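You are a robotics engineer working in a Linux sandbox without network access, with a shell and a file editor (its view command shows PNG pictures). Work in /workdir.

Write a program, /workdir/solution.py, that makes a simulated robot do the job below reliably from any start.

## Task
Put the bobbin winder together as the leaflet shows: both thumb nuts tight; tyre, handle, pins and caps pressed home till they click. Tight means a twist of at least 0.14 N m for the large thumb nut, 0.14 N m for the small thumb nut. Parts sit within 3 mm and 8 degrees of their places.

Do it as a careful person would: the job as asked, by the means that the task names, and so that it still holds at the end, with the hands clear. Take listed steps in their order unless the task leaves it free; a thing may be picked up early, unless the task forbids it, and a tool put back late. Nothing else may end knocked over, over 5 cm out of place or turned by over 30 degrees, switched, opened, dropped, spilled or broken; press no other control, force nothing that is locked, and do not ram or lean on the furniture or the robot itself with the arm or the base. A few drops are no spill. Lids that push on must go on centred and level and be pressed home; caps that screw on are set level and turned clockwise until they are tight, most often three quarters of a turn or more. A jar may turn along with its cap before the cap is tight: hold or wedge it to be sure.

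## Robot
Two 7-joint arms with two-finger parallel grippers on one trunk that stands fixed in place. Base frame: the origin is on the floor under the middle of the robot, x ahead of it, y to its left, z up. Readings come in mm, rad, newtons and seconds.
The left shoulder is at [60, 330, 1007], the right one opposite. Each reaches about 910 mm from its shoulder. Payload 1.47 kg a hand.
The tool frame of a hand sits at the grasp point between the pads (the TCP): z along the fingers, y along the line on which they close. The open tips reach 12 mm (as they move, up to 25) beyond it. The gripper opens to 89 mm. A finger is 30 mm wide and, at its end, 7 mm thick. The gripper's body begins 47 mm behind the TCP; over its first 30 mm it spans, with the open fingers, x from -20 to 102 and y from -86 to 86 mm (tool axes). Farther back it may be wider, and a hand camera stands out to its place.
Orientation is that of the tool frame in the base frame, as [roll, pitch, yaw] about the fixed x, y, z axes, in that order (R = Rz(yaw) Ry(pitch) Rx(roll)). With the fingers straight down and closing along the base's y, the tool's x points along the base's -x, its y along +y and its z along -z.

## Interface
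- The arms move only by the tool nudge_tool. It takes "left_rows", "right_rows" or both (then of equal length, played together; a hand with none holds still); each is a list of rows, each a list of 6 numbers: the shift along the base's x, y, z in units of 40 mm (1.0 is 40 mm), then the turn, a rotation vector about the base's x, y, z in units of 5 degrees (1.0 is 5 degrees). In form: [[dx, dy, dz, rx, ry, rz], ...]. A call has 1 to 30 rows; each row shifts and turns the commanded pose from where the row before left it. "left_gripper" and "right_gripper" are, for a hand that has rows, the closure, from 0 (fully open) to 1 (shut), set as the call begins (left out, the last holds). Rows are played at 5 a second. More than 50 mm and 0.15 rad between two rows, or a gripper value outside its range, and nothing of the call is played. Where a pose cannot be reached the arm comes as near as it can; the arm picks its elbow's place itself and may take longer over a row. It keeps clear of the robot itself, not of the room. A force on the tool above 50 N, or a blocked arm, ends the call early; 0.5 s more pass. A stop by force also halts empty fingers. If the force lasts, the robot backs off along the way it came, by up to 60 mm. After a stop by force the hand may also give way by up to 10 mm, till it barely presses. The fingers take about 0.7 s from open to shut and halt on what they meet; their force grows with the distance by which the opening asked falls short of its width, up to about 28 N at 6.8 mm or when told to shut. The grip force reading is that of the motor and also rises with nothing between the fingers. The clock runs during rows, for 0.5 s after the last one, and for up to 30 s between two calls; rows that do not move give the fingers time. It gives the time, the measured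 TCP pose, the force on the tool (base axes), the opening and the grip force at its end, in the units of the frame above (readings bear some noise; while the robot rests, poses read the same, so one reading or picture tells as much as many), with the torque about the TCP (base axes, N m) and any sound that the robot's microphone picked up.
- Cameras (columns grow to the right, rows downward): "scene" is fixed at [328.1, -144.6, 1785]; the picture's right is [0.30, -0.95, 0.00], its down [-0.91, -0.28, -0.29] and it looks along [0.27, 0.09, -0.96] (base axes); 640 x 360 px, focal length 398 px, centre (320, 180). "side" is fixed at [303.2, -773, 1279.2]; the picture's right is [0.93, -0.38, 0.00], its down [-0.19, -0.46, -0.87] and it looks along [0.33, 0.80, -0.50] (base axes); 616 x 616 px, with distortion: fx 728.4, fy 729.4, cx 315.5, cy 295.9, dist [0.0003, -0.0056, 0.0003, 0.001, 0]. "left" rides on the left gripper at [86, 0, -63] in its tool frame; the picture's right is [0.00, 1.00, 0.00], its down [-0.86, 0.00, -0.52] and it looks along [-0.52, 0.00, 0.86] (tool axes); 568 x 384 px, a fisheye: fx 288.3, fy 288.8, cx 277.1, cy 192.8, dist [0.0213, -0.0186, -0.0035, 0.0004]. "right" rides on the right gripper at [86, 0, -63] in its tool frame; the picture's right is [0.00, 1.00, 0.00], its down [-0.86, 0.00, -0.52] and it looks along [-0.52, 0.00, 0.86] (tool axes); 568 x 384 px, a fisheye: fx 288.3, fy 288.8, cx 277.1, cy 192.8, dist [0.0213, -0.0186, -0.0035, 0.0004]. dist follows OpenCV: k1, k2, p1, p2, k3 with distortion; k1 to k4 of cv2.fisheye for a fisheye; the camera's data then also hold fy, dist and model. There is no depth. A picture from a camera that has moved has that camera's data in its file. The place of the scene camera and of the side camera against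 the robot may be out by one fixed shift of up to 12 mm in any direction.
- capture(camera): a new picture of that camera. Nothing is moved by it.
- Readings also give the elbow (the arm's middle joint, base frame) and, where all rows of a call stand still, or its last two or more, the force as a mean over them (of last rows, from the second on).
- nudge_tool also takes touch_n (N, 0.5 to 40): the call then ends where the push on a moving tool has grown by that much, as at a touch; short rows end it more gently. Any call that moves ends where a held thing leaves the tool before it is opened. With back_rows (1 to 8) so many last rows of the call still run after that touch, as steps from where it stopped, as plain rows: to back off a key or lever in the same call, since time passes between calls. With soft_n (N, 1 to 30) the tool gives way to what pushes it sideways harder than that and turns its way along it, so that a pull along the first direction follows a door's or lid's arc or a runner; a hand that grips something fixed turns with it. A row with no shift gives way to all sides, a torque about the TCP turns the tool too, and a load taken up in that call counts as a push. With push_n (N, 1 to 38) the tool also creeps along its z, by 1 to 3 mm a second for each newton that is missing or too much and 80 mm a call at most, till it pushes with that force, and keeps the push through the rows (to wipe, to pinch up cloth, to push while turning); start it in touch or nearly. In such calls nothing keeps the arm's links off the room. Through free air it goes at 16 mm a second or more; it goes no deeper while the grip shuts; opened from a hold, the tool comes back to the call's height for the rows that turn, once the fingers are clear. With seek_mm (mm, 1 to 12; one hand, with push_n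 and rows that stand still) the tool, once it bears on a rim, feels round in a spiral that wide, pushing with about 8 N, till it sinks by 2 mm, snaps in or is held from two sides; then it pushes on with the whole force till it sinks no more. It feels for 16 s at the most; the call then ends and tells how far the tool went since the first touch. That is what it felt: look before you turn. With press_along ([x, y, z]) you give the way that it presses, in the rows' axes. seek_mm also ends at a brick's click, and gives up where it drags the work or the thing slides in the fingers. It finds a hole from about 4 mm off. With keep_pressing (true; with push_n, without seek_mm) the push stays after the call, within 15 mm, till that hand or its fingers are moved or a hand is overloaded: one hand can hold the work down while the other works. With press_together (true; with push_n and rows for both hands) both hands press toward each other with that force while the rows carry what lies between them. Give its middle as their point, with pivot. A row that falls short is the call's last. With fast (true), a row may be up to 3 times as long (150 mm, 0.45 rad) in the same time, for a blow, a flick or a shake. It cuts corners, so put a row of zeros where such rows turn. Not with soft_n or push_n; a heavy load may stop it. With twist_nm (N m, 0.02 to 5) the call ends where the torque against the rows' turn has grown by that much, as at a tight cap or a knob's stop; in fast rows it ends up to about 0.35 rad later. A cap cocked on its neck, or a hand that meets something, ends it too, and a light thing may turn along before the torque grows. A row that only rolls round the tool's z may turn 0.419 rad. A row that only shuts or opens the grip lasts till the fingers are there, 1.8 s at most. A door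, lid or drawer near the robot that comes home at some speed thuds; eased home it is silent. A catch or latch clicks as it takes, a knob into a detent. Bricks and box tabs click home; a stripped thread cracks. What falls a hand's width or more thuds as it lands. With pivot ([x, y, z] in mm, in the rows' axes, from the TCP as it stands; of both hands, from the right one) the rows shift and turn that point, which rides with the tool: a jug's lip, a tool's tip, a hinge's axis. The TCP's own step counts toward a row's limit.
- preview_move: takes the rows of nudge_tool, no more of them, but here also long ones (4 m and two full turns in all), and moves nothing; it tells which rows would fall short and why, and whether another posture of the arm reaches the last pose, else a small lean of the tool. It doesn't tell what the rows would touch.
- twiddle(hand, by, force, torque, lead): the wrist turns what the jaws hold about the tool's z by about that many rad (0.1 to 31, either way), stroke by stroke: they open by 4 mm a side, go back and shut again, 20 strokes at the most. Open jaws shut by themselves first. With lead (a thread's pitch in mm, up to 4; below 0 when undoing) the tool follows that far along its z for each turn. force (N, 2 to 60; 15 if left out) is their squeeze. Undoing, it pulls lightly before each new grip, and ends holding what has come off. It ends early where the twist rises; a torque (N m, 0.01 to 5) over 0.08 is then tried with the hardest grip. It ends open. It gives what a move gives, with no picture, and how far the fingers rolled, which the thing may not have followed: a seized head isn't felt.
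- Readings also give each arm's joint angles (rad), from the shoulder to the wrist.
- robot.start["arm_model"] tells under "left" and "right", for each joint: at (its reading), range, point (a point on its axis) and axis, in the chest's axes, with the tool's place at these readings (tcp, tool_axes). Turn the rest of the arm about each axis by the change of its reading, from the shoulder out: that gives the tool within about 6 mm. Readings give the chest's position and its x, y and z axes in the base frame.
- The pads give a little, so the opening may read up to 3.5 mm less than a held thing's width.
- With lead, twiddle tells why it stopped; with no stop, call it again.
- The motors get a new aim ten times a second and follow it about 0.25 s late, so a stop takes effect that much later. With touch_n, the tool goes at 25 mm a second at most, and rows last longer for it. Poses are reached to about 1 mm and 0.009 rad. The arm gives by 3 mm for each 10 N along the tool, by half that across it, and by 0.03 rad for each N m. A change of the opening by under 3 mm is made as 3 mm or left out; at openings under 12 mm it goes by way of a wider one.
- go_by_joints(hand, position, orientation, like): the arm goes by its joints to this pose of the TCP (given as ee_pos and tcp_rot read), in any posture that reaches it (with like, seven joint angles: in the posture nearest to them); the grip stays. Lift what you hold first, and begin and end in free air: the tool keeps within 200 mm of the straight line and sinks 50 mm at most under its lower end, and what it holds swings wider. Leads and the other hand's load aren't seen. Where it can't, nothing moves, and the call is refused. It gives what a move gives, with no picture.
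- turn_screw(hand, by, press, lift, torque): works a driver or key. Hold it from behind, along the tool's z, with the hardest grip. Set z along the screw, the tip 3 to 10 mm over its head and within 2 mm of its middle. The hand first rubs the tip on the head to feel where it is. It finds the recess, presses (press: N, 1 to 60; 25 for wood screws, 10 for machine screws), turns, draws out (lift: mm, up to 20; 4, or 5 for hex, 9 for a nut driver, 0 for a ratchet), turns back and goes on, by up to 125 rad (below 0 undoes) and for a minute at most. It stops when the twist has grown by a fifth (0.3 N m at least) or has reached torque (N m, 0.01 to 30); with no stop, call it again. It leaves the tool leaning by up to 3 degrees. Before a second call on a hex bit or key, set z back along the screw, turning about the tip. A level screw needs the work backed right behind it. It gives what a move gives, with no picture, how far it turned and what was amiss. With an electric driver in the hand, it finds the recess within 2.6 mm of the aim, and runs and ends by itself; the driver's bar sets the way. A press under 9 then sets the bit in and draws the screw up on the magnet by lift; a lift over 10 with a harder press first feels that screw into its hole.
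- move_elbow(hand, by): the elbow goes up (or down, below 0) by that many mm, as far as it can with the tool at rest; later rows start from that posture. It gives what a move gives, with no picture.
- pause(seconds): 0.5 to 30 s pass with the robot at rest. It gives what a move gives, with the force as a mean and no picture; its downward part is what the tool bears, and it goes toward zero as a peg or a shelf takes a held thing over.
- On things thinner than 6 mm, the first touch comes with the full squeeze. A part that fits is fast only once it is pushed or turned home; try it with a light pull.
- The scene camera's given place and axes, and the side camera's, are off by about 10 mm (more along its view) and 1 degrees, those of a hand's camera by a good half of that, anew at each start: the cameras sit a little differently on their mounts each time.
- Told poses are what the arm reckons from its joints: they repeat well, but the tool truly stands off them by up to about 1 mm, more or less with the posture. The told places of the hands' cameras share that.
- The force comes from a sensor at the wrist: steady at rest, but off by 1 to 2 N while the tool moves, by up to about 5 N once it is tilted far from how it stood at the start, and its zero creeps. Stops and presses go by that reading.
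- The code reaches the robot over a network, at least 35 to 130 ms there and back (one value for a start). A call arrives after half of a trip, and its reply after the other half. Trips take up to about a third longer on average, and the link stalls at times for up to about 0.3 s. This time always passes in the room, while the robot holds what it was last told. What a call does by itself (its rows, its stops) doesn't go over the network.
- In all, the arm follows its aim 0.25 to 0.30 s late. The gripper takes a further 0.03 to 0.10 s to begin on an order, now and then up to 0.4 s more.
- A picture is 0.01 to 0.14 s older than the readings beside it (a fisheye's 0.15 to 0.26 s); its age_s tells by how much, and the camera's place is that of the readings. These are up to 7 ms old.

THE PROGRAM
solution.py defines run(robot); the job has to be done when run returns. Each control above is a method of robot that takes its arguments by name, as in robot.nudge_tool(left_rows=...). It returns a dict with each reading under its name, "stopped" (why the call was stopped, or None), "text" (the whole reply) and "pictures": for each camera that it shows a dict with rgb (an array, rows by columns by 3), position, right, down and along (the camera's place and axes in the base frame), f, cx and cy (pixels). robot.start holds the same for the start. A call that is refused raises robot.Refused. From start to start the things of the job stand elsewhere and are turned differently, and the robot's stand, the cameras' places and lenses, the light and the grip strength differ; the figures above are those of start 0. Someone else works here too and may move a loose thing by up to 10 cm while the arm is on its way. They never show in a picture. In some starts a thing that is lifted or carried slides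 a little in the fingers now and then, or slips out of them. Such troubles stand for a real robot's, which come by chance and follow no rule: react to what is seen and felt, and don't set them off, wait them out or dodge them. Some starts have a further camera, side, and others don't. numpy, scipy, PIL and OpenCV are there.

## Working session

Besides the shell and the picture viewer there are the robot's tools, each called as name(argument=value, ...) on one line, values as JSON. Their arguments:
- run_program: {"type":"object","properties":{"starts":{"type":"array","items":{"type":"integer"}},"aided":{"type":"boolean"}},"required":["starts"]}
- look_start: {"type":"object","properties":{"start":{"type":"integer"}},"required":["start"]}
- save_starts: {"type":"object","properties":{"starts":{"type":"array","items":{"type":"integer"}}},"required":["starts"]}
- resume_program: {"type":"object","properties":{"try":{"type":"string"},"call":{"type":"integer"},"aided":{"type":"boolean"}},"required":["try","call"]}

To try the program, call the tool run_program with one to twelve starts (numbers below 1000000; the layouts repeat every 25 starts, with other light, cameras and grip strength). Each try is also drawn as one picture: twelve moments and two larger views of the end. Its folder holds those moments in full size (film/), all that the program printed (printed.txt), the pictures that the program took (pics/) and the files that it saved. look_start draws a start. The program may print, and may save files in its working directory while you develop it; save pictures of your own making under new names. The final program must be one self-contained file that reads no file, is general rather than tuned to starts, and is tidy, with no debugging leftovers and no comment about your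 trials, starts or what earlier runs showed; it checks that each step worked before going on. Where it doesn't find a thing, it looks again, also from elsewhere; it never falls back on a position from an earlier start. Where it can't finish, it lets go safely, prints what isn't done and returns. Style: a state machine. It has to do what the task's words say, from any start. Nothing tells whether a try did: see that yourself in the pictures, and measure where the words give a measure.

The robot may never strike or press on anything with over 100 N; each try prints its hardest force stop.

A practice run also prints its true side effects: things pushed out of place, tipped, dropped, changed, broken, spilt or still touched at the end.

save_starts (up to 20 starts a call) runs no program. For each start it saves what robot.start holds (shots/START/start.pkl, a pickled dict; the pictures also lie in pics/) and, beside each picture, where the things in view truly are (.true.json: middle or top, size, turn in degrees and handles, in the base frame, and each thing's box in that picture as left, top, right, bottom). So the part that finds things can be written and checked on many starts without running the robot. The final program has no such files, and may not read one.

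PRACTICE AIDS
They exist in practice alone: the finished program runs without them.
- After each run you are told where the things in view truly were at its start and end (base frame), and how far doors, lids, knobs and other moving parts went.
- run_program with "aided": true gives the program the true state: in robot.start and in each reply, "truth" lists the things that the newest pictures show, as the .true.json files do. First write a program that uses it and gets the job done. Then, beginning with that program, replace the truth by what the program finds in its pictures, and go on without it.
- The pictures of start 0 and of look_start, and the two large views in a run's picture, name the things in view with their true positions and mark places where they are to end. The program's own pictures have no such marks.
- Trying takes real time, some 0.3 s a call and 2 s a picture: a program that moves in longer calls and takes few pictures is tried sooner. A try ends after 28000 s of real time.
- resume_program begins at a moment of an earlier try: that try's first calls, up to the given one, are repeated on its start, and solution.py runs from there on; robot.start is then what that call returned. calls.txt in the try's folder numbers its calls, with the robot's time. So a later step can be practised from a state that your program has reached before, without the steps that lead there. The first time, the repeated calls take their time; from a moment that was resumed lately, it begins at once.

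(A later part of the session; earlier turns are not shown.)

```bash
cd /workdir && sed -n 330,650p src/s80_job.py
```

```text
        own = Relief(body.centre, 150, np.inf)
        own.heights[own.cells(body.points())] = body.centre[2]
        gains = {find: 10.0 * np.any(find.body.points()[:, 2] > own.under(find.body.points()) + 3) for find in near}
        cost = planner.grasp_cost() if near else 0
        if cost > 7:
            gains = {find: max(gain, cost - planner.grasp_cost([find.body])) for find, gain in gains.items()}
        worst = max(gains, key=gains.get, default=None)
        if worst is None or gains[worst] < 3:
            return None
        self.count[worst.kind] += 1
        return worst

    def pick(self):
        take = self.carry.take
        arm, body = self.use(take.arm), take.body
        log('  carry %.1f grip %.1f' % (self.carry.cost, take.grip.cost), take, self.carry.put)  #DEV
        arm.travel(take.pose.shifted(UP * HOVER), self.room, take.opening)
        patch = Patch(arm.look(), body.centre, body.shape.size + 10)
        fit = refine(body.shape, [patch], Fit(body.centre, body.axis), spread=(1.2, 1.2, 0.3), lean=0.5)
        show(patch, body.shape, fit, 'hover'); log('   hover', fit.centre - body.centre, '%.2f %.0f' % (fit.match, fit.evidence))  #DEV
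        if fit.match < 0.16 and fit.evidence < -4:
            raise Setback(f'the {body.kind.name} is no longer there')
        shift = (fit.centre - body.centre) * [1, 1, 0] * np.clip(fit.match / 0.15 - 1, 0, 1)
        pose = take.pose.shifted(shift)
        arm.descend(pose, 4)
        if not arm.is_at(pose, 2.5):
            raise Setback(f'the fingers met something on their way to the {body.kind.name}')
        arm.grip(take.grip.width, body.kind.name)
        arm.held = replace(body, centre=body.centre + shift).moved(arm.pose.inverse())
        arm.held.centre[1], arm.held.axis = 0, unit(arm.held.axis * ([0, 1, 0] if take.grip.endwise else [1, 0, 1]))
        self.replace_find(self.target, None)
        arm.rise(HOVER, pace=8)
        on_base = (np.abs(self.room.base.into(self.carry.put.body.centre)[:2]) < BASE_HALF).all()
        return State.FIT if on_base else State.SET_DOWN

    def set_down(self):
        self.lay_down(self.carry.put)
        return State.INSPECT

    def lay_down(self, put):
        arm = self.arm
        arm.carry(put.pose.shifted(UP * HOVER), self.room)
        arm.descend(put.pose.shifted(-UP * 3), 2.5, 9)
        body = replace(put.body, centre=np.r_[arm.load().centre[:2], put.body.centre[2]])
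        if angle(body.axis, UP) < body.shape.tipping:
            rise = body.shape.height / 2 - body.shape.depth(body.axis)
            body = replace(body, centre=body.centre + UP * rise, axis=UP)
        arm.open_to(put.opening)
        self.note(body)
        arm.rise(HOVER)

    # --- mounting it

    def fit(self):
        arm, step = self.arm, self.step
        arm.clicked = False
        for reach in (1.5, 2.8, 4.0):
            zero = self.line_up()
            if self.thread_on(zero, reach):
                break
        else:
            raise Setback(f'the {step.kind.name} does not go onto its place')
        if step.post is SPOOL_SOCKET and step.kind is not SPOOL_PIN:
            arm.glide(self.poised(self.foot_height()), pace=0.5)    # the pin has play in its socket: draw it upright
        arm.descend(self.poised(step.seat - 3, False), 4, 9)
        if step.finish is Finish.CLICK:
            arm.bear_down(zero, HELD_PUSH, self.poised(step.seat - 1.5).p[2])
        elif step.finish is Finish.REST and self.foot_height() > step.seat + 2.5:
            arm.bear_down(zero, LIGHT_PUSH, self.poised(step.seat + 1).p[2])
        self.proud = max(self.foot_height() - step.seat, 0)
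        self.seated = arm.clicked if step.finish is Finish.CLICK else step.finish is Finish.REST and self.proud < 4
        self.room.fitted[step] = replace(self.room.seat_of(step), crank=arm.load().crank)
        arm.open_to(self.carry.put.opening)
        arm.rise(HOVER)
        return self.finishing()

    def thread_on(self, zero, reach):
        """Dabs the part at its post, then at places round it, and tells whether it has found its way on."""
        arm, entry = self.arm, self.step.entry
        rim, aim = entry, self.pin_lean * (self.step.post is SPOOL_SOCKET)
        for offset in [aim] + [aim + reach * level(yaw) for yaw in range(0, 360, 360 // int(4 * reach))]:
            arm.glide_free(self.poised(rim + 3).shifted(offset), pace=5)
            arm.descend(self.poised(entry - 4).shifted(offset), 4, 8)
            rim = max(rim, self.foot_height())
            if arm.stopped:
                arm.bear_down(zero, LIGHT_PUSH, self.poised(entry - 3.5).p[2])
            if arm.clicked or self.foot_height() < max(rim - 3.5, entry - 2.8):
                return True
            arm.shift(UP * (rim + 3 - self.foot_height()), pace=5)
        return False

    def line_up(self):
        """Holds the part over its post, looks at both, and brings it down to just above the entry."""
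        arm, step, room, put = self.arm, self.step, self.room, self.carry.put
        seat = room.seat_of(step)
        top = max(room.relief(seat.centre, 80).under(seat.points()).max(), room.base.p[2] + step.entry)
        pose = put.pose.shifted(seat.centre - put.body.centre + UP * (top + 14 - seat.foot[2]))
        if norm((pose.p - arm.pose.p)[:2]) < 8 and arm.is_at(pose, 60):
            arm.glide(pose)
        else:
            arm.carry(pose, room)
        view = arm.look()
        self.track_base(view, seat.centre)
        if step.post is CRANK_POST:
            crank, match = find_crank(room.part(WHEEL), [view], False, np.arange(-8, 8.1, 0.5))
            log('   crank', heading(room.part(WHEEL).crank), heading(crank), match)  #DEV
            room.part(WHEEL).crank = crank if match > 0.25 else room.part(WHEEL).crank
        self.look_in_hand(view)
        zero = arm.force
        arm.glide_free(self.poised(top + 8 - room.base.p[2]), pace=5)
        return zero

    def look_in_hand(self, view):
        """Corrects where the part sits between the fingers, also if it has slid."""
        arm, load = self.arm, self.arm.load()
        patch = Patch(view, load.centre, load.shape.size + 16)
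        closing = arm.pose.rot[:, 1]
        was_up = arm.pose.rot @ self.carry.take.pose.rot[2]
        sideways = unit(cross(closing, was_up))
        frame = np.array([sideways, closing, cross(sideways, closing)]).T
        fit = refine(load.shape, [patch], Fit(load.centre, load.axis), spread=(2, 0.7, 0.5), lean=1, frame=frame)
        slid = max((refine(load.shape, [patch], Fit(load.centre - UP * down, load.axis), spread=(1.5, 0.7, 1.5), lean=1,
                           frame=frame) for down in (-3, 0, 3, 6, 9)), key=lambda fit: fit.evidence)
        show(patch, load.shape, fit, 'held'); log('   held', fit.centre - load.centre, '%.1f m %.2f' % (angle(fit.axis, load.axis), fit.match), 'slid', slid.centre - load.centre, '%.1f m %.2f' % (angle(slid.axis, load.axis), slid.match))  #DEV
        if slid.match > fit.match + (0.12 if norm(slid.centre - load.centre) > 4 else 0.25):
            fit = slid
        if fit.match > 0.2:
            arm.held = replace(load, centre=fit.centre, axis=fit.axis).moved(arm.pose.inverse())

    def poised(self, height, centred=True):
        """The tool's pose that holds the part upright with its foot this high over the base, by default at its post."""
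        load, seat = self.arm.load(), self.room.seat_of(self.step)
        upright = self.arm.pose.turned(turn_between(load.axis, UP), load.foot)
        return upright.shifted((seat.foot + UP * (height - self.step.seat) - load.foot) * [centred, centred, 1])

    def foot_height(self):
        return self.arm.load().foot[2] - self.room.base.p[2]

    def press(self):
        seat, seen = self.room.fitted[self.step], self.target.body
        outward = PRESS_AIMS[self.count['presses'] % len(PRESS_AIMS)]
        self.count['presses'] += 1
        stance = self.planner(seat).press()
        if not stance:
            raise Setback(f'the fingers cannot get at the {seat.kind.name}')
        log('  press', stance)  #DEV
        lean = seen.axis * [1, 1, 0]
        home = self.hover(stance, lean * seat.shape.height)
        home = home.shifted(outward * unit(home.rot[:, 2] * [1, 1, 0]) - UP * PRESS_START)
        arm, anchor = self.arm, home.p
        arm.clicked, zero = False, arm.force
        arm.descend(home.shifted(lean * seat.kind.push_face[0] - UP * 3), 4, self.proud + 8)
        if seat.kind.stem:
            arm.shift(UP * 1.5)
            arm.grip(seat.kind.stem, seat.kind.name)
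            closing, anchor = arm.pose.rot[:, 1], None
            arm.shift(np.zeros(3), closing * (rotvec_of(turn_between(seen.axis, UP)) @ closing),
                      pivot=(seen.foot - arm.pose.p).tolist())
        arm.bear_down(zero, PUSH, home.p[2] - 3, anchor)
        self.seated, self.proud = arm.clicked, 0.0
        arm.open_to(stance.opening)
        arm.rise(HOVER)
        return State.VERIFY

    def screw(self):
        step, nut = self.step, self.room.fitted[self.step]
        stance = self.planner(nut).sweep(105)
        if not stance:
            raise Setback(f'the fingers cannot get at the {nut.kind.name}')
        log('  sweep', stance.sweep, stance)  #DEV
        start, arm = self.hover(stance), self.arm
        arm.descend(start.shifted(UP * self.proud), 4)
        feed = step.pitch * stance.sweep / 360
        for stroke in range(int((self.proud + 3 * step.pitch) / feed)):
            for _ in range(2):
                if not arm.is_at(start.shifted(UP * self.proud), 1.0):
                    arm.orbit(start.shifted(UP * self.proud), nut.centre + UP * self.proud)
            zero = arm.force, arm.torque
            arm.grip(stance.grip.width, nut.kind.name)
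            arm.shift(-UP * (feed + (stroke < 2)), [0, 0, -stance.sweep], pivot=(nut.centre - arm.pose.p).tolist(),
                      twist_nm=0.12)
            self.proud = max(self.proud - feed, 0)
            self.seated = bool(arm.stopped) and self.tighten(nut, zero)
            arm.open_to(stance.opening)
            if self.seated:
                break
        arm.rise(HOVER)
        return State.VERIFY

    def tighten(self, nut, zero):
        """Turns on in small steps till the twist is ample or the fingers slip; tells whether the nut is tight."""
        arm, twists = self.arm, [0.0]
        for _ in range(16):
            twists.append((arm.torque - zero[1] + cross(arm.pose.p - nut.centre, arm.force - zero[0]) / 1000)[2])
            log('   twist %.3f' % twists[-1])  #DEV
            if np.mean(twists[-2:]) > AMPLE_TWIST:
                return True
            arm.shift(np.zeros(3), [0, 0, -2], pivot=(nut.centre - arm.pose.p).tolist())
        return np.median(twists[-8:]) > LEAST_TWIST

    def verify(self):
        step, room = self.step, self.room
        seat = room.fitted[step]
        views = self.close_views(seat)
        if not views:
            raise Setback(f'no camera gets near the {seat.kind.name}')
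        self.track_base(views[-1], seat.centre)
        if step.post in (WHEEL_POST, CRANK_POST) and room.part(WHEEL):
            wheel = room.part(WHEEL)
            crank, match = find_crank(wheel, views, step.post is CRANK_POST, np.arange(0, 360, 1.5))
            log('   crank', wheel.crank is not None and heading(wheel.crank), heading(crank), match)  #DEV
            wheel.crank = crank if match > 0.2 else wheel.crank
            seat.centre = room.seat_of(step).centre
        seen = find_on_post(step, seat, views)
        HOOKS.get('verify', lambda *a: 0)(self, seat, seen, views)  #DEV
        self.proud = max(seen.body.centre[2] - seat.centre[2], 0)
        if seen.match < 0.24 or seen.colour < 0.15 or seen.body.centre[2] < seat.centre[2] - 3:
            del room.fitted[step]
            return State.SURVEY
        if step.finish is Finish.SCREW and not (self.seated and self.proud < 3):
            self.seated = False
            raise Setback(f'the {step.kind.name} is not tight yet')
        most_presses = len(PRESS_AIMS) * (1 if step.kind.reversible else 2)
        if step.finish is Finish.CLICK and not self.seated and self.count['presses'] < most_presses:
            self.target = Find({step.kind: seen})
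            return State.PRESS
        if self.proud > (3 if not self.seated else 6 if step.finish is Finish.REST else np.inf):
            if self.spend('doubts', 1):
                raise Setback(f'the {step.kind.name} does not seem to be all the way down')
            return self.take_back(seen.body, Planner.aside)
        if step.finish is Finish.CLICK and not self.seated and step.kind.reversible and self.spend('flips', MOST_FLIPS):
            return self.take_back(seat, Planner.turn_over)  # its faces look alike, but only one of them catches
        if step.post in (WHEEL_POST, CRANK_POST) and room.part(WHEEL) and abs(self.crank_error()) > CRANK_SLACK:
            if self.spend('turns', MOST_TURNS):
                return State.TURN_WHEEL
            if step.kind is HANDLE:
                self.flaws.append('the crank does not point as in the leaflet')
        if step.finish is Finish.CLICK and not self.seated:
            self.flaws.append(f'the {step.kind.name} has not clicked')
        if step.kind in (SPOOL_PIN, FELT, SPOOL):
            self.pin_lean = find_pin_tip(room.part(SPOOL_PIN), 9 if step.kind is SPOOL else 50, views)
        if step.kind is SPOOL and norm(find_felt(room.part(FELT), seat, views)) > 4:
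            self.flaws.append('the felt pad has slid aside under the spool')
        return self.step_done()

    def take_back(self, body, plan):
        """Has the step's part lifted off its post and laid down by this plan, to be fitted anew."""
        del self.room.fitted[self.step]
        self.seated, self.count['presses'], self.count['doubts'] = False, 0, 0
        self.target = self.note(body)
        self.carry = plan(self.planner(body))
        return State.PICK if self.carry else State.INSPECT

    def crank_error(self):
        return wrap(heading(self.room.part(WHEEL).crank) - heading(self.room.base.rot[:, 0]) - CRANK_HEADING)

    def turn_wheel(self):
        wheel, error = self.room.part(WHEEL), self.crank_error()
        stance = self.planner(wheel).sweep(abs(error))
        if not stance:
            self.count['turns'] = MOST_TURNS
            return State.VERIFY
        log('  wheel', error, stance.sweep, stance)  #DEV
        by = -np.clip(error, -stance.sweep, stance.sweep)
        if by > 0:
            stance = replace(stance, pose=stance.pose.turned(turn([0, 0, -stance.sweep]), wheel.centre))
        self.proud = 0.0
        pose, arm = self.hover(stance), self.arm
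        arm.descend(pose, 4)
        if not arm.is_at(pose, 2.5):
            raise Setback('the fingers met something on their way to the hub')
        arm.grip(stance.grip.width, 'hub')
        arm.shift(np.zeros(3), [0, 0, by], pivot=(wheel.centre - arm.pose.p).tolist(), twist_nm=0.5)
        wheel.crank = turn([0, 0, by]) @ wheel.crank
        arm.open_to(stance.opening)
        arm.rise(HOVER)
        return State.VERIFY

    # --- when things go wrong, and at the end

    def let_go(self):
        """Takes the hand up and away, leaves what it holds on the table, and brings the arm home."""
        arm = self.arm
        if arm.gripping and arm.held is None:
            arm.open_to(arm.width + 6)
        if arm.pose.p[2] < arm.home.p[2] - 20:
            arm.shift(UP * 50, pace=10)
        if arm.held is not None:
            self.lay_down(self.planner(arm.held).put_down(arm) or self.carry.take)
        if self.room:
            arm.travel(arm.home, self.room)

    def recover(self):
        self.let_go()
        if not all(arm.calibrated for arm in self.arms):
            return State.CALIBRATE
        if self.target in self.finds:
            self.target.trust /= 2
            self.sort_finds()
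        lost, self.arm.lost, seat = self.arm.lost, None, self.room.seat_of(self.step)
        self.count['misses'] += lost is None
        if lost and lost.kind is seat.kind and norm((lost.centre - seat.centre)[:2]) < 12:
            self.room.fitted[self.step] = seat
            return State.VERIFY
        return self.finishing() if self.step in self.room.fitted else State.INSPECT

    def leave(self):
        self.let_go()
        for arm in self.arms:
            arm.open_to(OPEN)
        return State.END


def run(robot):
    Job(robot).run()
```

```bash
cd /workdir && cat dev/t36.py; cat dev/t37.py; cat dev/harness.py; cat src/s45_room.py; cat src/s40_kin.py
```

```text
import sys; sys.path.insert(0,'/workdir/dev')
from harness import *
ims=[]
for n in sys.argv[2:]:
    room,views=load(rundir(*sys.argv[1].split(':'))+'ck/survey_%04d.pkl'%int(n))
    m=Mosaic(views,room); area=map_room(m,room)
    pk=m.peaks(WHEEL,area); print(room.front,pk[:4].round())
    ground = room.relief(room.base.p, np.array([400, 800]), without=room.loose)
    for spot in pk[:2]:
        patches = patches_at(views, room, spot, WHEEL.shape.size + abs(WHEEL.shape.balance) + 11.6 + 16)
        s=sight(WHEEL,patches,spot,11.6,ground); print(len(patches),s and (s.body.centre,s.body.axis,s.match,s.colour,s.score))
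    print('hue at',m.at(m.hue,np.array([[[576.,172,0],[596,172,0],[556,172,0],[576,200,0]]])))
    im=np.dstack([area*90,np.clip(m.oddness,0,1)*120,Colour.RED.likeness(m.hue)*255]).astype(np.uint8)[::-1,::-1]
    ims.append(np.ascontiguousarray(im))
mont(ims,2)
import sys; sys.path.insert(0,'/workdir/dev')
from harness import *
d=rundir(52,38)
job,_=load(d+'ck/1230_INSPECT.pkl'); j2,_=load(d+'ck/1232_RECOVER.pkl')
for j in (job,j2):
    for a in j.arms: print(a.side,a.pose.p,a.pose.rot[:,2],a.angles,a.force)
arm=job.arms[1]; f=[f for f in job.finds if f.kind is BOBBIN][0]
poses=job.planner(f.body).viewpoints(arm); poses=sorted(poses, key=lambda pose: norm(rotvec_of(pose.rot @ arm.pose.rot.T)))
rel=job.room.overview(); cloud=arm.cloud(0); gap=lambda p:rel.gap(p.out(cloud),12)
p=poses[0]; print(p.p,p.rot[:,2],gap(p))
for rise,fall in LIFTS:
    legs=arm._legs(arm.pose.shifted(UP*rise),arm.angles,p.shifted(UP*(fall+max(30-gap(p),0))),job.room,gap)
    if legs: print(rise,fall,[(s.p,q) for s,q in legs]); break
for w in arm.joints.way(arm.pose,arm.angles,legs[0][1],9): print(w.p,w.rot[:,2],gap(w))
print('---'); q0=arm.angles; q1=j2.arms[1].angles; print(arm.joints.limits.T)
for t in (1,1.1,1.2,1.3,1.4,1.5):
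    P,e,w=arm.joints.forward(q0+t*(q1-q0)); print(t,q0+t*(q1-q0),P.p,P.rot[:,2],P.rot[:,0],w)
for p in poses: print(p.p,p.rot[:,2],p.rot[:,0],arm.posture(p,job.room))
print([ (f.kind and f.kind.name,f.body.centre) for f in job.finds if f.claim(BOBBIN)>0.2])
import sys,os,glob,pickle,time,traceback; sys.path[:0]=['/workdir/src','/workdir/dev']
import s10_geom, s80_job
from s80_job import *
from draw import overlay
from mont import mont
np.set_printoptions(precision=2,suppress=True,linewidth=250,legacy='1.25')
SINGLE={('k',k.name):k for k in KINDS}; SINGLE.update({('s',k.name):k.shape for k in KINDS}); SINGLE.update({('t',i):s for i,s in enumerate(LEAFLET)})
SINGLE.update({('f',i):s for i,s in enumerate([*FIXTURES.values(),PEG,SOCKET,BOSS])})
IDS={id(v):k for k,v in SINGLE.items()}
class Pk(pickle.Pickler):
    def persistent_id(s,o):
        if id(o) in IDS: return IDS[id(o)]
        if isinstance(o,Spy): return ('robot',0)
    def reducer_override(s,o):
        if isinstance(o,View): d=dict(vars(o)); d['rgb']=None; d['mask']=None; return (revive,(d,))
        return NotImplemented
def revive(d):
    v=View.__new__(View); v.__dict__.update(d); f=glob.glob(WHERE[0]+'/../'+v.file+'.png'); v.rgb=cv2.imread(f[0])[...,::-1].copy() if f else None; return v
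WHERE=['.']
def dump(o,f): Pk(open(f,'wb')).dump(o)
def load(f,robot=None):
    WHERE[0]=os.path.dirname(os.path.abspath(f))
    u=pickle.Unpickler(open(f,'rb')); u.persistent_load=lambda k:robot if k[0]=='robot' else SINGLE[k]; return u.load()
def rundir(run,k=None): return glob.glob('/workdir/runs/%03d_start%s/'%(int(run),'*' if k is None else k))[0]
def st_repr(st):
    z=st.pose.rot[:,2]; return '[%s l%.0f to%.0f y%.0f %s o%.0f c%.1f]'%(st.arm.side[0],angle(z,-UP),wrap(heading(z)-st.arm.joints.azimuth(st.pose.p)),np.degrees(np.arcsin(st.pose.rot[2,1])),'top' if st.pose.rot[2,0]>=0 else 'low',st.opening,st.cost)
Stance.__repr__=st_repr
class Spy:
    def __init__(s,robot,n=0): s.robot=robot; s.start=robot.start; s.Refused=robot.Refused; s.n=n; s.job=None; s.clock=0; s.truth={}
    def do(s,name,a):
        try: return getattr(s.robot,name)(**a)
        except s.Refused as e: print('    REFUSED',name,e); raise
    def __getattr__(s,name):
        def call(**a):
            r=s.do(name,a); s.n+=1; s.clock=r.get('clock',s.clock)
            ex=' '.join(l for l in r['text'].split('\n') if l and not l.startswith(('left_','right_','clock','chest','left joints','right joints')))
            ex=re.sub(r"stops so far: \d+(, the hardest at \d+ N)? ?","",ex); ex=ex.replace('the force on the tool changed by as much as was asked','TOUCH').split('; the commanded')[0][:200]
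            if name=='nudge_tool':
                h='left' if 'left_rows' in a else 'right'; opts={k:v for k,v in a.items() if k in('touch_n','push_n','twist_nm')}
                if opts or ex or a.get(h+'_gripper')==1 or abs(r[h+'_wrist_force'][2])>4.5:
                    arm=[x for x in s.job.arms if x.side==h][0]; P=Pose(np.array(r[h+'_ee_pos'])+arm.offset,Rotation.from_euler('xyz',r[h+'_tcp_rot']).as_matrix())
                    w=s.job.room.base.into(arm.held.moved(P).foot if arm.held else P.p) if s.job.room else P.p
                    print('    #%d'%s.n,'foot' if arm.held else 'tcp',w.round(1),'F',np.round(r[h+'_wrist_force'],1),'w',r[h+'_gripper_width'],opts or '',ex)
            elif ex and name!='capture': print('    #%d'%s.n,name,ex)
            return r
        return call
def play(robot,frm=None,call=None,until=None,edit=None):
    sys.stdout=open('out.txt','w',1); spy=Spy(robot,call or 0); ims=[]; t0=time.process_time(); os.makedirs('ck',exist_ok=True)
    if frm is None: job,state=Job(spy),State.CALIBRATE
    else:
        job,state=load(sorted(glob.glob(rundir(*frm)+'ck/%04d_*.pkl'%call))[0],spy)
        for a in job.arms: a.read(robot.start); vars(a).setdefault("lost",None)
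    spy.job=job
    look=Arm.look
    os.makedirs('v',exist_ok=True)
    def looking(a): v=look(a); v.file='v/%04d'%spy.n; cv2.imwrite(v.file+'.png',v.rgb[...,::-1]); return v
    Arm.look=looking
    def show_(patch,shape,fit,text,extra=''):
        ims.append(overlay(patch,[(shape,fit)],170,'%d %s %s\n%s'%(spy.n,text,'%.2f'%fit.match if hasattr(fit,'match') else '',extra))); mont(ims,10,'fits.png')
    def state_(job,state):
        print('%s #%d %s t=%.0f cpu=%.0f'%(state.name,spy.n,job.steps[0].kind.name if job.steps else '',spy.clock,time.process_time()-t0))
        if not glob.glob('ck/%04d_*'%spy.n): dump((job,state),'ck/%04d_%s.pkl'%(spy.n,state.name))
        if until and until(job,state): raise SystemExit
    def error_(e):
        if not isinstance(e,Setback): traceback.print_exc(file=sys.stdout); raise SystemExit
    def fs(f): return ' '.join('%s:%.0f'%(k.name.replace(' ','_'),s.score) for k,s in f.sightings.items())
    def survey_(job,views):
        dump((job.room,views),'ck/survey_%04d.pkl'%spy.n)
        for f in job.finds:
            if f.kind or f.best.score>12: print('   find',f.kind and f.kind.name,f.body.centre.round(),'tilt %.0f'%angle(f.body.axis,UP),fs(f))
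    def inspect_(job,old,new,views):
        dump((job.room,old,views,job.steps),'ck/inspect_%04d.pkl'%spy.n)
        if new:
            s=new.sightings.get(old.body.kind,new.best); b=s.body; print('   seen',b.kind.name,b.centre.round(1),'moved',(b.centre-old.body.centre).round(1),'tilt %.0f hd %.0f m %.2f c %.2f'%(angle(b.axis,UP),heading(b.axis),s.match,s.colour),fs(new))
        else: b=old.body; print('   nothing at',b.kind.name,b.centre.round())
        for v in views: show_(Patch(v,b.centre,b.shape.size+10),b.shape,b,'insp',b.kind.name)
    def verify_(job,seat,seen,views):
        dump((job.room,job.step,seat,views),'ck/verify_%04d.pkl'%spy.n)
        for v in views: show_(Patch(v,seat.centre,seat.shape.size+10),seat.shape,seen.body,'ver %.2f'%seen.match,seat.kind.name)
    HOOKS.update(log=print,show=show_,state=state_,error=error_,survey=survey_,inspect=inspect_,verify=verify_)
    if edit: state=edit(job,state) or state
    try: job.run(state)
    except SystemExit: pass
    print('END t=%.0f cpu=%.0f'%(spy.clock,time.process_time()-t0))
from s35_base import *
from s40_kin import *
# ----------------------------------------------------------------------------
# The room as a map of heights, and the hand as a cloud of points
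# ----------------------------------------------------------------------------

BOARD_HALF = np.array([130.0, 120.0])
BOARD_THICK = 8.0
PEG, SOCKET = rod(3.5, 7, 0.8), tube(3, 8, 12)
BOSS = Shape([(0, 0), (6, 0), (6, 8), (2.5, 8), (2.5, 14), (0, 14)])
BOARD_PEGS = (
    {(-95, -85): BOSS, (-95, -25): BOSS, (-95, 30): PEG, (-20, -70): BOSS, (-20, 0): PEG,
     (75, -70): SOCKET, (75, 0): PEG, (75, 70): SOCKET},
    {(-95, 87): PEG, (-95, 25): PEG, (-95, -89): PEG, (-25, 87): PEG, (-25, 25): PEG, (65, -48): PEG},
)


@dataclass(eq=False)
class Body:
    """A turned thing in the room; a part of the kit has a kind, and a wheel also the direction of its crank."""

    shape: Shape
    centre: np.ndarray
    axis: np.ndarray
    kind: Kind = None
    crank: np.ndarray = None

    @property
    def foot(self):
        return self.centre - self.axis * self.shape.height / 2

    def moved(self, pose):
        crank = None if self.crank is None else pose.rot @ self.crank
        return Body(self.shape, pose.out(self.centre), pose.rot @ self.axis, self.kind, crank)

    def crank_pin(self):
        centre = self.foot + CRANK_RADIUS * self.crank + (WHEEL_FACE + CRANK_PIN.height / 2) * self.axis
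        return Body(CRANK_PIN, centre, self.axis)

    def points(self):
        points = place(self.shape.skin, self.centre, self.axis)
        return points if self.crank is None else np.r_[points, self.crank_pin().points()]


def standing(shape, pose, spot, lift=0.0, kind=None):
    """A body that stands at this spot of a level frame."""
    return Body(shape, pose.out([*spot, lift + shape.height / 2]), UP, kind)


class Relief:
    """Heights on a millimetre grid round a place."""

    def __init__(self, middle, half, floor):
        self.corner, self.floor = np.round(np.asarray(middle[:2]) - half), floor
        self.heights = np.full((2 * np.broadcast_to(half, 2)).astype(int), floor, np.float32)
        self.grown = {}

    def cells(self, points):
        index = (points[..., :2] - self.corner + 0.5).astype(np.int32)
        return (np.clip(index[..., 0], 0, self.heights.shape[0] - 1),
                np.clip(index[..., 1], 0, self.heights.shape[1] - 1))

    def add_points(self, points):
        np.maximum.at(self.heights, self.cells(points), points[:, 2].astype(np.float32))
        return self

    def add_plate(self, top, half):
        corners = top.out(rectangle(half))
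        mask = np.zeros(self.heights.shape, np.uint8)
        cv2.fillConvexPoly(mask, np.round((corners[:, :2] - self.corner)[:, ::-1] * 16).astype(np.int32), 1, shift=4)
        self.heights[mask > 0] = np.maximum(self.heights[mask > 0], top.p[2])

    def under(self, points, margin=0):
        """The greatest height within this margin of each point; the least, for a margin below 0."""
        if margin not in self.grown:
            self.grown[margin] = (cv2.dilate if margin >= 0 else cv2.erode)(self.heights, disc_kernel(abs(margin)))
        return self.grown[margin][self.cells(points)]

    def gap(self, points, margin):
        """How far the lowest of these points (along the last axis but one) stays above the heights."""
        return (points[..., 2] - self.under(points, margin)).min(-1)


class Room:
    """All that is known of the work place."""

    def __init__(self, base):
        self.base = base
        self.table = base.p[2] - BASE_THICK
        self.boards = []        # (pose of the top, pegs)
        self.bulky = np.zeros((0, 3))
        self.front = -np.inf    # where the table ends toward the robot
        self.loose = []
        self.fixtures = [standing(shape, base, spot) for spot, shape in FIXTURES.items()]
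        self.fitted = {}        # step: body

    def mounted(self):
        return self.fixtures + list(self.fitted.values())

    def move_base(self, base):
        for body in self.mounted():
            vars(body).update(vars(body.moved(base @ self.base.inverse())))
        self.base = base

    def slide_base(self, seen):
        """Moves the base over the table to where its line is seen, which looks the same half a turn round."""
        rot = seen.rot if seen.rot[:, 0] @ self.base.rot[:, 0] > 0 else turn([0, 0, 180]) @ seen.rot
        self.move_base(Pose(np.r_[seen.p[:2], self.base.p[2]], rot))

    def part(self, kind):
        """The fitted part of this kind, or None."""
        return next((body for body in self.fitted.values() if body.kind is kind), None)

    def seat_of(self, step):
        """The step's part as it is to end; the handle goes where the wheel's crank is."""
        post = step.post
        if post is CRANK_POST and self.part(WHEEL):
            post = self.base.into(self.part(WHEEL).crank_pin().centre)[:2]
        return standing(step.kind.shape, self.base, post, step.seat, step.kind)

    def pegs(self):
        return [standing(shape, top, spot) for top, pegs in self.boards for spot, shape in pegs.items()]

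    def rims(self):
        """The corners of the rectangles that the base and the boards show."""
        rims = [self.base.out(rectangle(half, z))
                for half, z in ((LINE_HALF, 0), (BASE_HALF, 0), (BASE_HALF, -BASE_THICK))]
        return rims + [top.out(rectangle(BOARD_HALF, z)) for top, _ in self.boards for z in (0, -BOARD_THICK)]

    def ground(self, middle, half):
        """The table with the boards and the base's plate."""
        relief = Relief(middle, half, self.table)
        for top, _ in self.boards:
            relief.add_plate(top, BOARD_HALF)
        relief.add_plate(self.base, BASE_HALF)
        return relief

    def relief(self, middle, half=280, without=()):
        relief = self.ground(middle, half)
        inside = (np.abs(self.bulky[:, :2] - middle[:2]) < half).all(1)
        for shift in itertools.product((0, 1), (0, 1), (0,)):
            relief.add_points(self.bulky[inside] + shift)
        for body in self.mounted() + self.pegs() + self.loose:
            if body not in without and (np.abs(body.centre[:2] - middle[:2]) < half).all():
                relief.add_points(body.points())
        return relief

    def overview(self):
        return self.relief(self.base.p, np.array([450, 850]))


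def prism(outline, half, spacing):
    """Points on a prism: its outline (n x 2) gives the last two coordinates, and it spans +-half in the first."""
    outline = np.array(outline, float)
    rim = np.concatenate([np.linspace(a, b, int(np.ceil(norm(b - a) / spacing)), endpoint=False)
                          for a, b in zip(outline, np.roll(outline, -1, 0))])
    grid = np.stack(np.meshgrid(*(np.arange(lo, hi, spacing) for lo, hi in zip(rim.min(0), rim.max(0)))), -1)
    face = np.array([p for p in grid.reshape(-1, 2)
                     if cv2.pointPolygonTest(outline.astype(np.float32), tuple(p), True) > spacing / 2]).reshape(-1, 2)
    layers = np.linspace(-half, half, int(np.ceil(2 * half / spacing)) + 1)
    return np.concatenate([np.c_[np.full(len(rim), x), rim] for x in layers]
                          + [np.c_[np.full(len(face), x), face] for x in (-half, half)])


PAD_HALF, PAD_LENGTH = 16.0, 38.0
FINGER = np.r_[prism([(0, 0), (7, 0), (7, -PAD_LENGTH), (0, -PAD_LENGTH)], PAD_HALF, 3.6),
               prism([(8, -8), (12, -8), (12, -PAD_LENGTH), (8, -PAD_LENGTH)], 11, 4.5)]
KNUCKLE = prism([(7, -38), (18, -38), (32, -60), (53, -72), (12, -72)], 17, 10)
HOUSING = np.concatenate([
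    prism([(-26, -47), (26, -47), (38, -85), (38, -155), (-38, -155), (-38, -85)], 52, 14),
    prism([(-36, -84), (-59, -84), (-59, -122), (-36, -122)], 17, 12),
    prism([(78, -84), (101, -71), (111, -92), (89, -105), (38, -135), (38, -110)], 20, 10),
    prism([(-45, -155), (45, -155), (45, -290), (-45, -290)], 45, 30)])[:, [1, 0, 2]]


@lru_cache(64)
def hand_points(width):
    """Points of the fingers, and of the rest of the hand, in the tool's frame."""
    shift = np.array([0, width / 2, tip_reach(width)])
    fingers, knuckles = (np.r_[part + shift, (part + shift) * [1, -1, 1]] for part in (FINGER, KNUCKLE))
    return fingers, np.r_[knuckles, HOUSING]
from s10_geom import *
# ----------------------------------------------------------------------------
# The arm's joints
# ----------------------------------------------------------------------------


def spin(angles, axis):
    """Rotation matrices about the y (1) or z (2) axis, for angles in rad."""
    angles = np.asarray(angles, float)
    i, j = (2, 0) if axis == 1 else (0, 1)
    rot = np.zeros(angles.shape + (3, 3))
    rot[..., axis, axis] = 1
    rot[..., i, i] = rot[..., j, j] = np.cos(angles)
    rot[..., j, i] = np.sin(angles)
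    rot[..., i, j] = -np.sin(angles)
    return rot


class Kinematics:
    """Forward and closed-form inverse kinematics of one arm."""

    UPPER = np.array([52.5, 0.0, 293.0])
    FORE = np.array([-77.5, 0.0, 342.5])
    HAND = np.array([-76.0, 0.0, 246.8])
    TOOL = np.diag([-1.0, -1.0, 1.0])
    SPAN = 640.0

    def __init__(self, model, chest):
        self.shoulder = np.array(model['point'][0]) + chest
        self.sense = np.array([np.sign(model['axis'][0][2]), 1.0] * 4)[:7]
        self.limits = np.array(model['range'])

    def azimuth(self, point):
        return heading(point - self.shoulder)

    def stretch(self, p, rot):
        """How far the wrist has to be from the shoulder at least."""
        z = rot[..., 2]
        back = p - self.HAND[2] * z - self.shoulder
        along = (back * z).sum(-1)
        aside = np.sqrt(np.maximum((back * back).sum(-1) - along ** 2, 0))
        return np.hypot(along, aside + self.HAND[0])

    def forward(self, q):
        """The tool's pose, the elbow and the wrist."""
        a = q * self.sense
        rot = spin(a[0], 2) @ spin(a[1], 1) @ spin(a[2], 2)
        elbow = self.shoulder + rot @ self.UPPER
        rot = rot @ spin(a[3], 1)
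        wrist = elbow + rot @ self.FORE
        rot = rot @ spin(a[4], 2) @ spin(a[5], 1)
        return Pose(wrist + rot @ self.HAND, rot @ spin(a[6], 2) @ self.TOOL), elbow, wrist

    def way(self, start, angles, goal, count):
        """The poses that the tool passes from the start while the joints go evenly from these angles to the goal."""
        poses = [self.forward(q)[0] for q in np.linspace(angles, goal, count)]
        return [pose.shifted(share * (start.p - poses[0].p)) for pose, share in zip(poses, np.linspace(1, 0, count))]

    def postures(self, pose):
        """Joint angles that reach the pose, with their elbows and wrists."""
        a7 = np.tile(np.radians(np.arange(-166.0, 167.0, 2.0)), 2)
        side = np.repeat([1.0, -1.0], len(a7) // 2)
        r6 = pose.rot @ self.TOOL @ spin(-a7, 2)
        reach = pose.p - r6 @ self.HAND - self.shoulder
        far = np.linalg.norm(reach, axis=1)
        upper, fore = norm(self.UPPER), norm(self.FORE)
        bend = np.arccos(np.clip((far ** 2 - upper ** 2 - fore ** 2) / (2 * upper * fore), -1, 1))
        a4 = bend + np.arctan2(self.UPPER[0], self.UPPER[2]) - np.arctan2(self.FORE[0], self.FORE[2])
        r4 = spin(a4, 1)
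        local = unit(self.UPPER + r4 @ self.FORE)
        local_y = np.broadcast_to(level(90), local.shape)
        local_frame = np.stack([local, local_y, cross(local, local_y)], -1)
        forearm = np.einsum('nij,ni->nj', local_frame, r4[:, :, 2])
        out = unit(reach)
        left = unit(cross(UP, out))
        high = cross(out, left)
        axis6 = r6[:, :, 1]
        c, s = (axis6 * high).sum(1) * forearm[:, 2], -(axis6 * left).sum(1) * forearm[:, 2]
        ratio = -(axis6 * out).sum(1) * forearm[:, 0] / (np.hypot(c, s) + 1e-9)
        swivel = np.arctan2(s, c) + side * np.arccos(np.clip(ratio, -1, 1))
        y = left * np.cos(swivel)[:, None] + high * np.sin(swivel)[:, None]
        r3 = np.stack([out, y, cross(out, y)], -1) @ local_frame.transpose(0, 2, 1)
        wrist = (r3 @ r4).transpose(0, 2, 1) @ r6
        a5 = np.arctan2(-wrist[:, 0, 1], wrist[:, 1, 1])
        a6 = np.arctan2(-wrist[:, 2, 0], wrist[:, 2, 2])
        flip = np.where((r3[:, :2, 2] * out[:, :2]).sum(1) < 0, -1.0, 1.0)
        a1 = np.arctan2(flip * r3[:, 1, 2], flip * r3[:, 0, 2])
        a2 = flip * np.arccos(np.clip(r3[:, 2, 2], -1, 1))
        a3 = np.arctan2(flip * r3[:, 2, 1], -flip * r3[:, 2, 0])
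        q = np.stack([a1, a2, a3, a4, a5, a6, a7], 1) * self.sense
        good = (far < self.SPAN + 6) & (np.abs(ratio) <= 1)
        good &= ((q > self.limits[:, 0] + 0.15) & (q < self.limits[:, 1] - 0.15)).all(1)
        return q[good], (self.shoulder + r3 @ self.UPPER)[good], (self.shoulder + reach)[good], swivel[good]

    def posture(self, pose, floor):
        """The most comfortable posture (elbow up, wrist above the floor) and its strain, or None."""
        q, elbow, wrist, swivel = self.postures(pose)
        if not len(q):
            return None, np.inf
        strain = (wrap(np.degrees(swivel)) / 50) ** 2 + (q[:, 2] / 1.8) ** 2 + (q[:, 4] / 1.6) ** 2
        strain += (np.maximum(np.abs(q[:, 6]) - 2.1, 0) / 0.35) ** 2 + (np.maximum(0.8 - q[:, 3], 0) / 0.25) ** 2
        strain += 100 * (np.minimum(elbow[:, 2] - 60, wrist[:, 2]) < floor)
        best = int(strain.argmin())
        return (q[best], strain[best]) if strain[best] < 8 else (None, np.inf)
```

```bash
cd /workdir && python dev/t36.py 52:46 473 568 647
```

```text
505.86105884175333 [[676. 353. 748.]
 [538. 165. 748.]
 [778. 319. 748.]]
4 None
4 (array([546.83, 161.21, 751.41]), array([-0., -0.,  1.]), 0.12873367404468924, 0.3267466764106062, -30.773029500936044)
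hue at [[[0.29 0.11]
  [1.2  0.03]
  [1.2  0.04]
  [0.96 0.02]]]
503.86105884175333 [[780. 369. 748.]
 [680. 355. 748.]
 [536. 157. 748.]
 [612. 311. 748.]]
4 None
4 None
hue at [[[0.97 0.05]
  [1.   0.04]
  [1.05 0.04]
  [1.03 0.02]]]
505.86105884175333 [[676. 355. 748.]]
4 None
hue at [[[0.37 0.18]
  [1.2  0.04]
  [1.2  0.03]
  [0.98 0.03]]]
```

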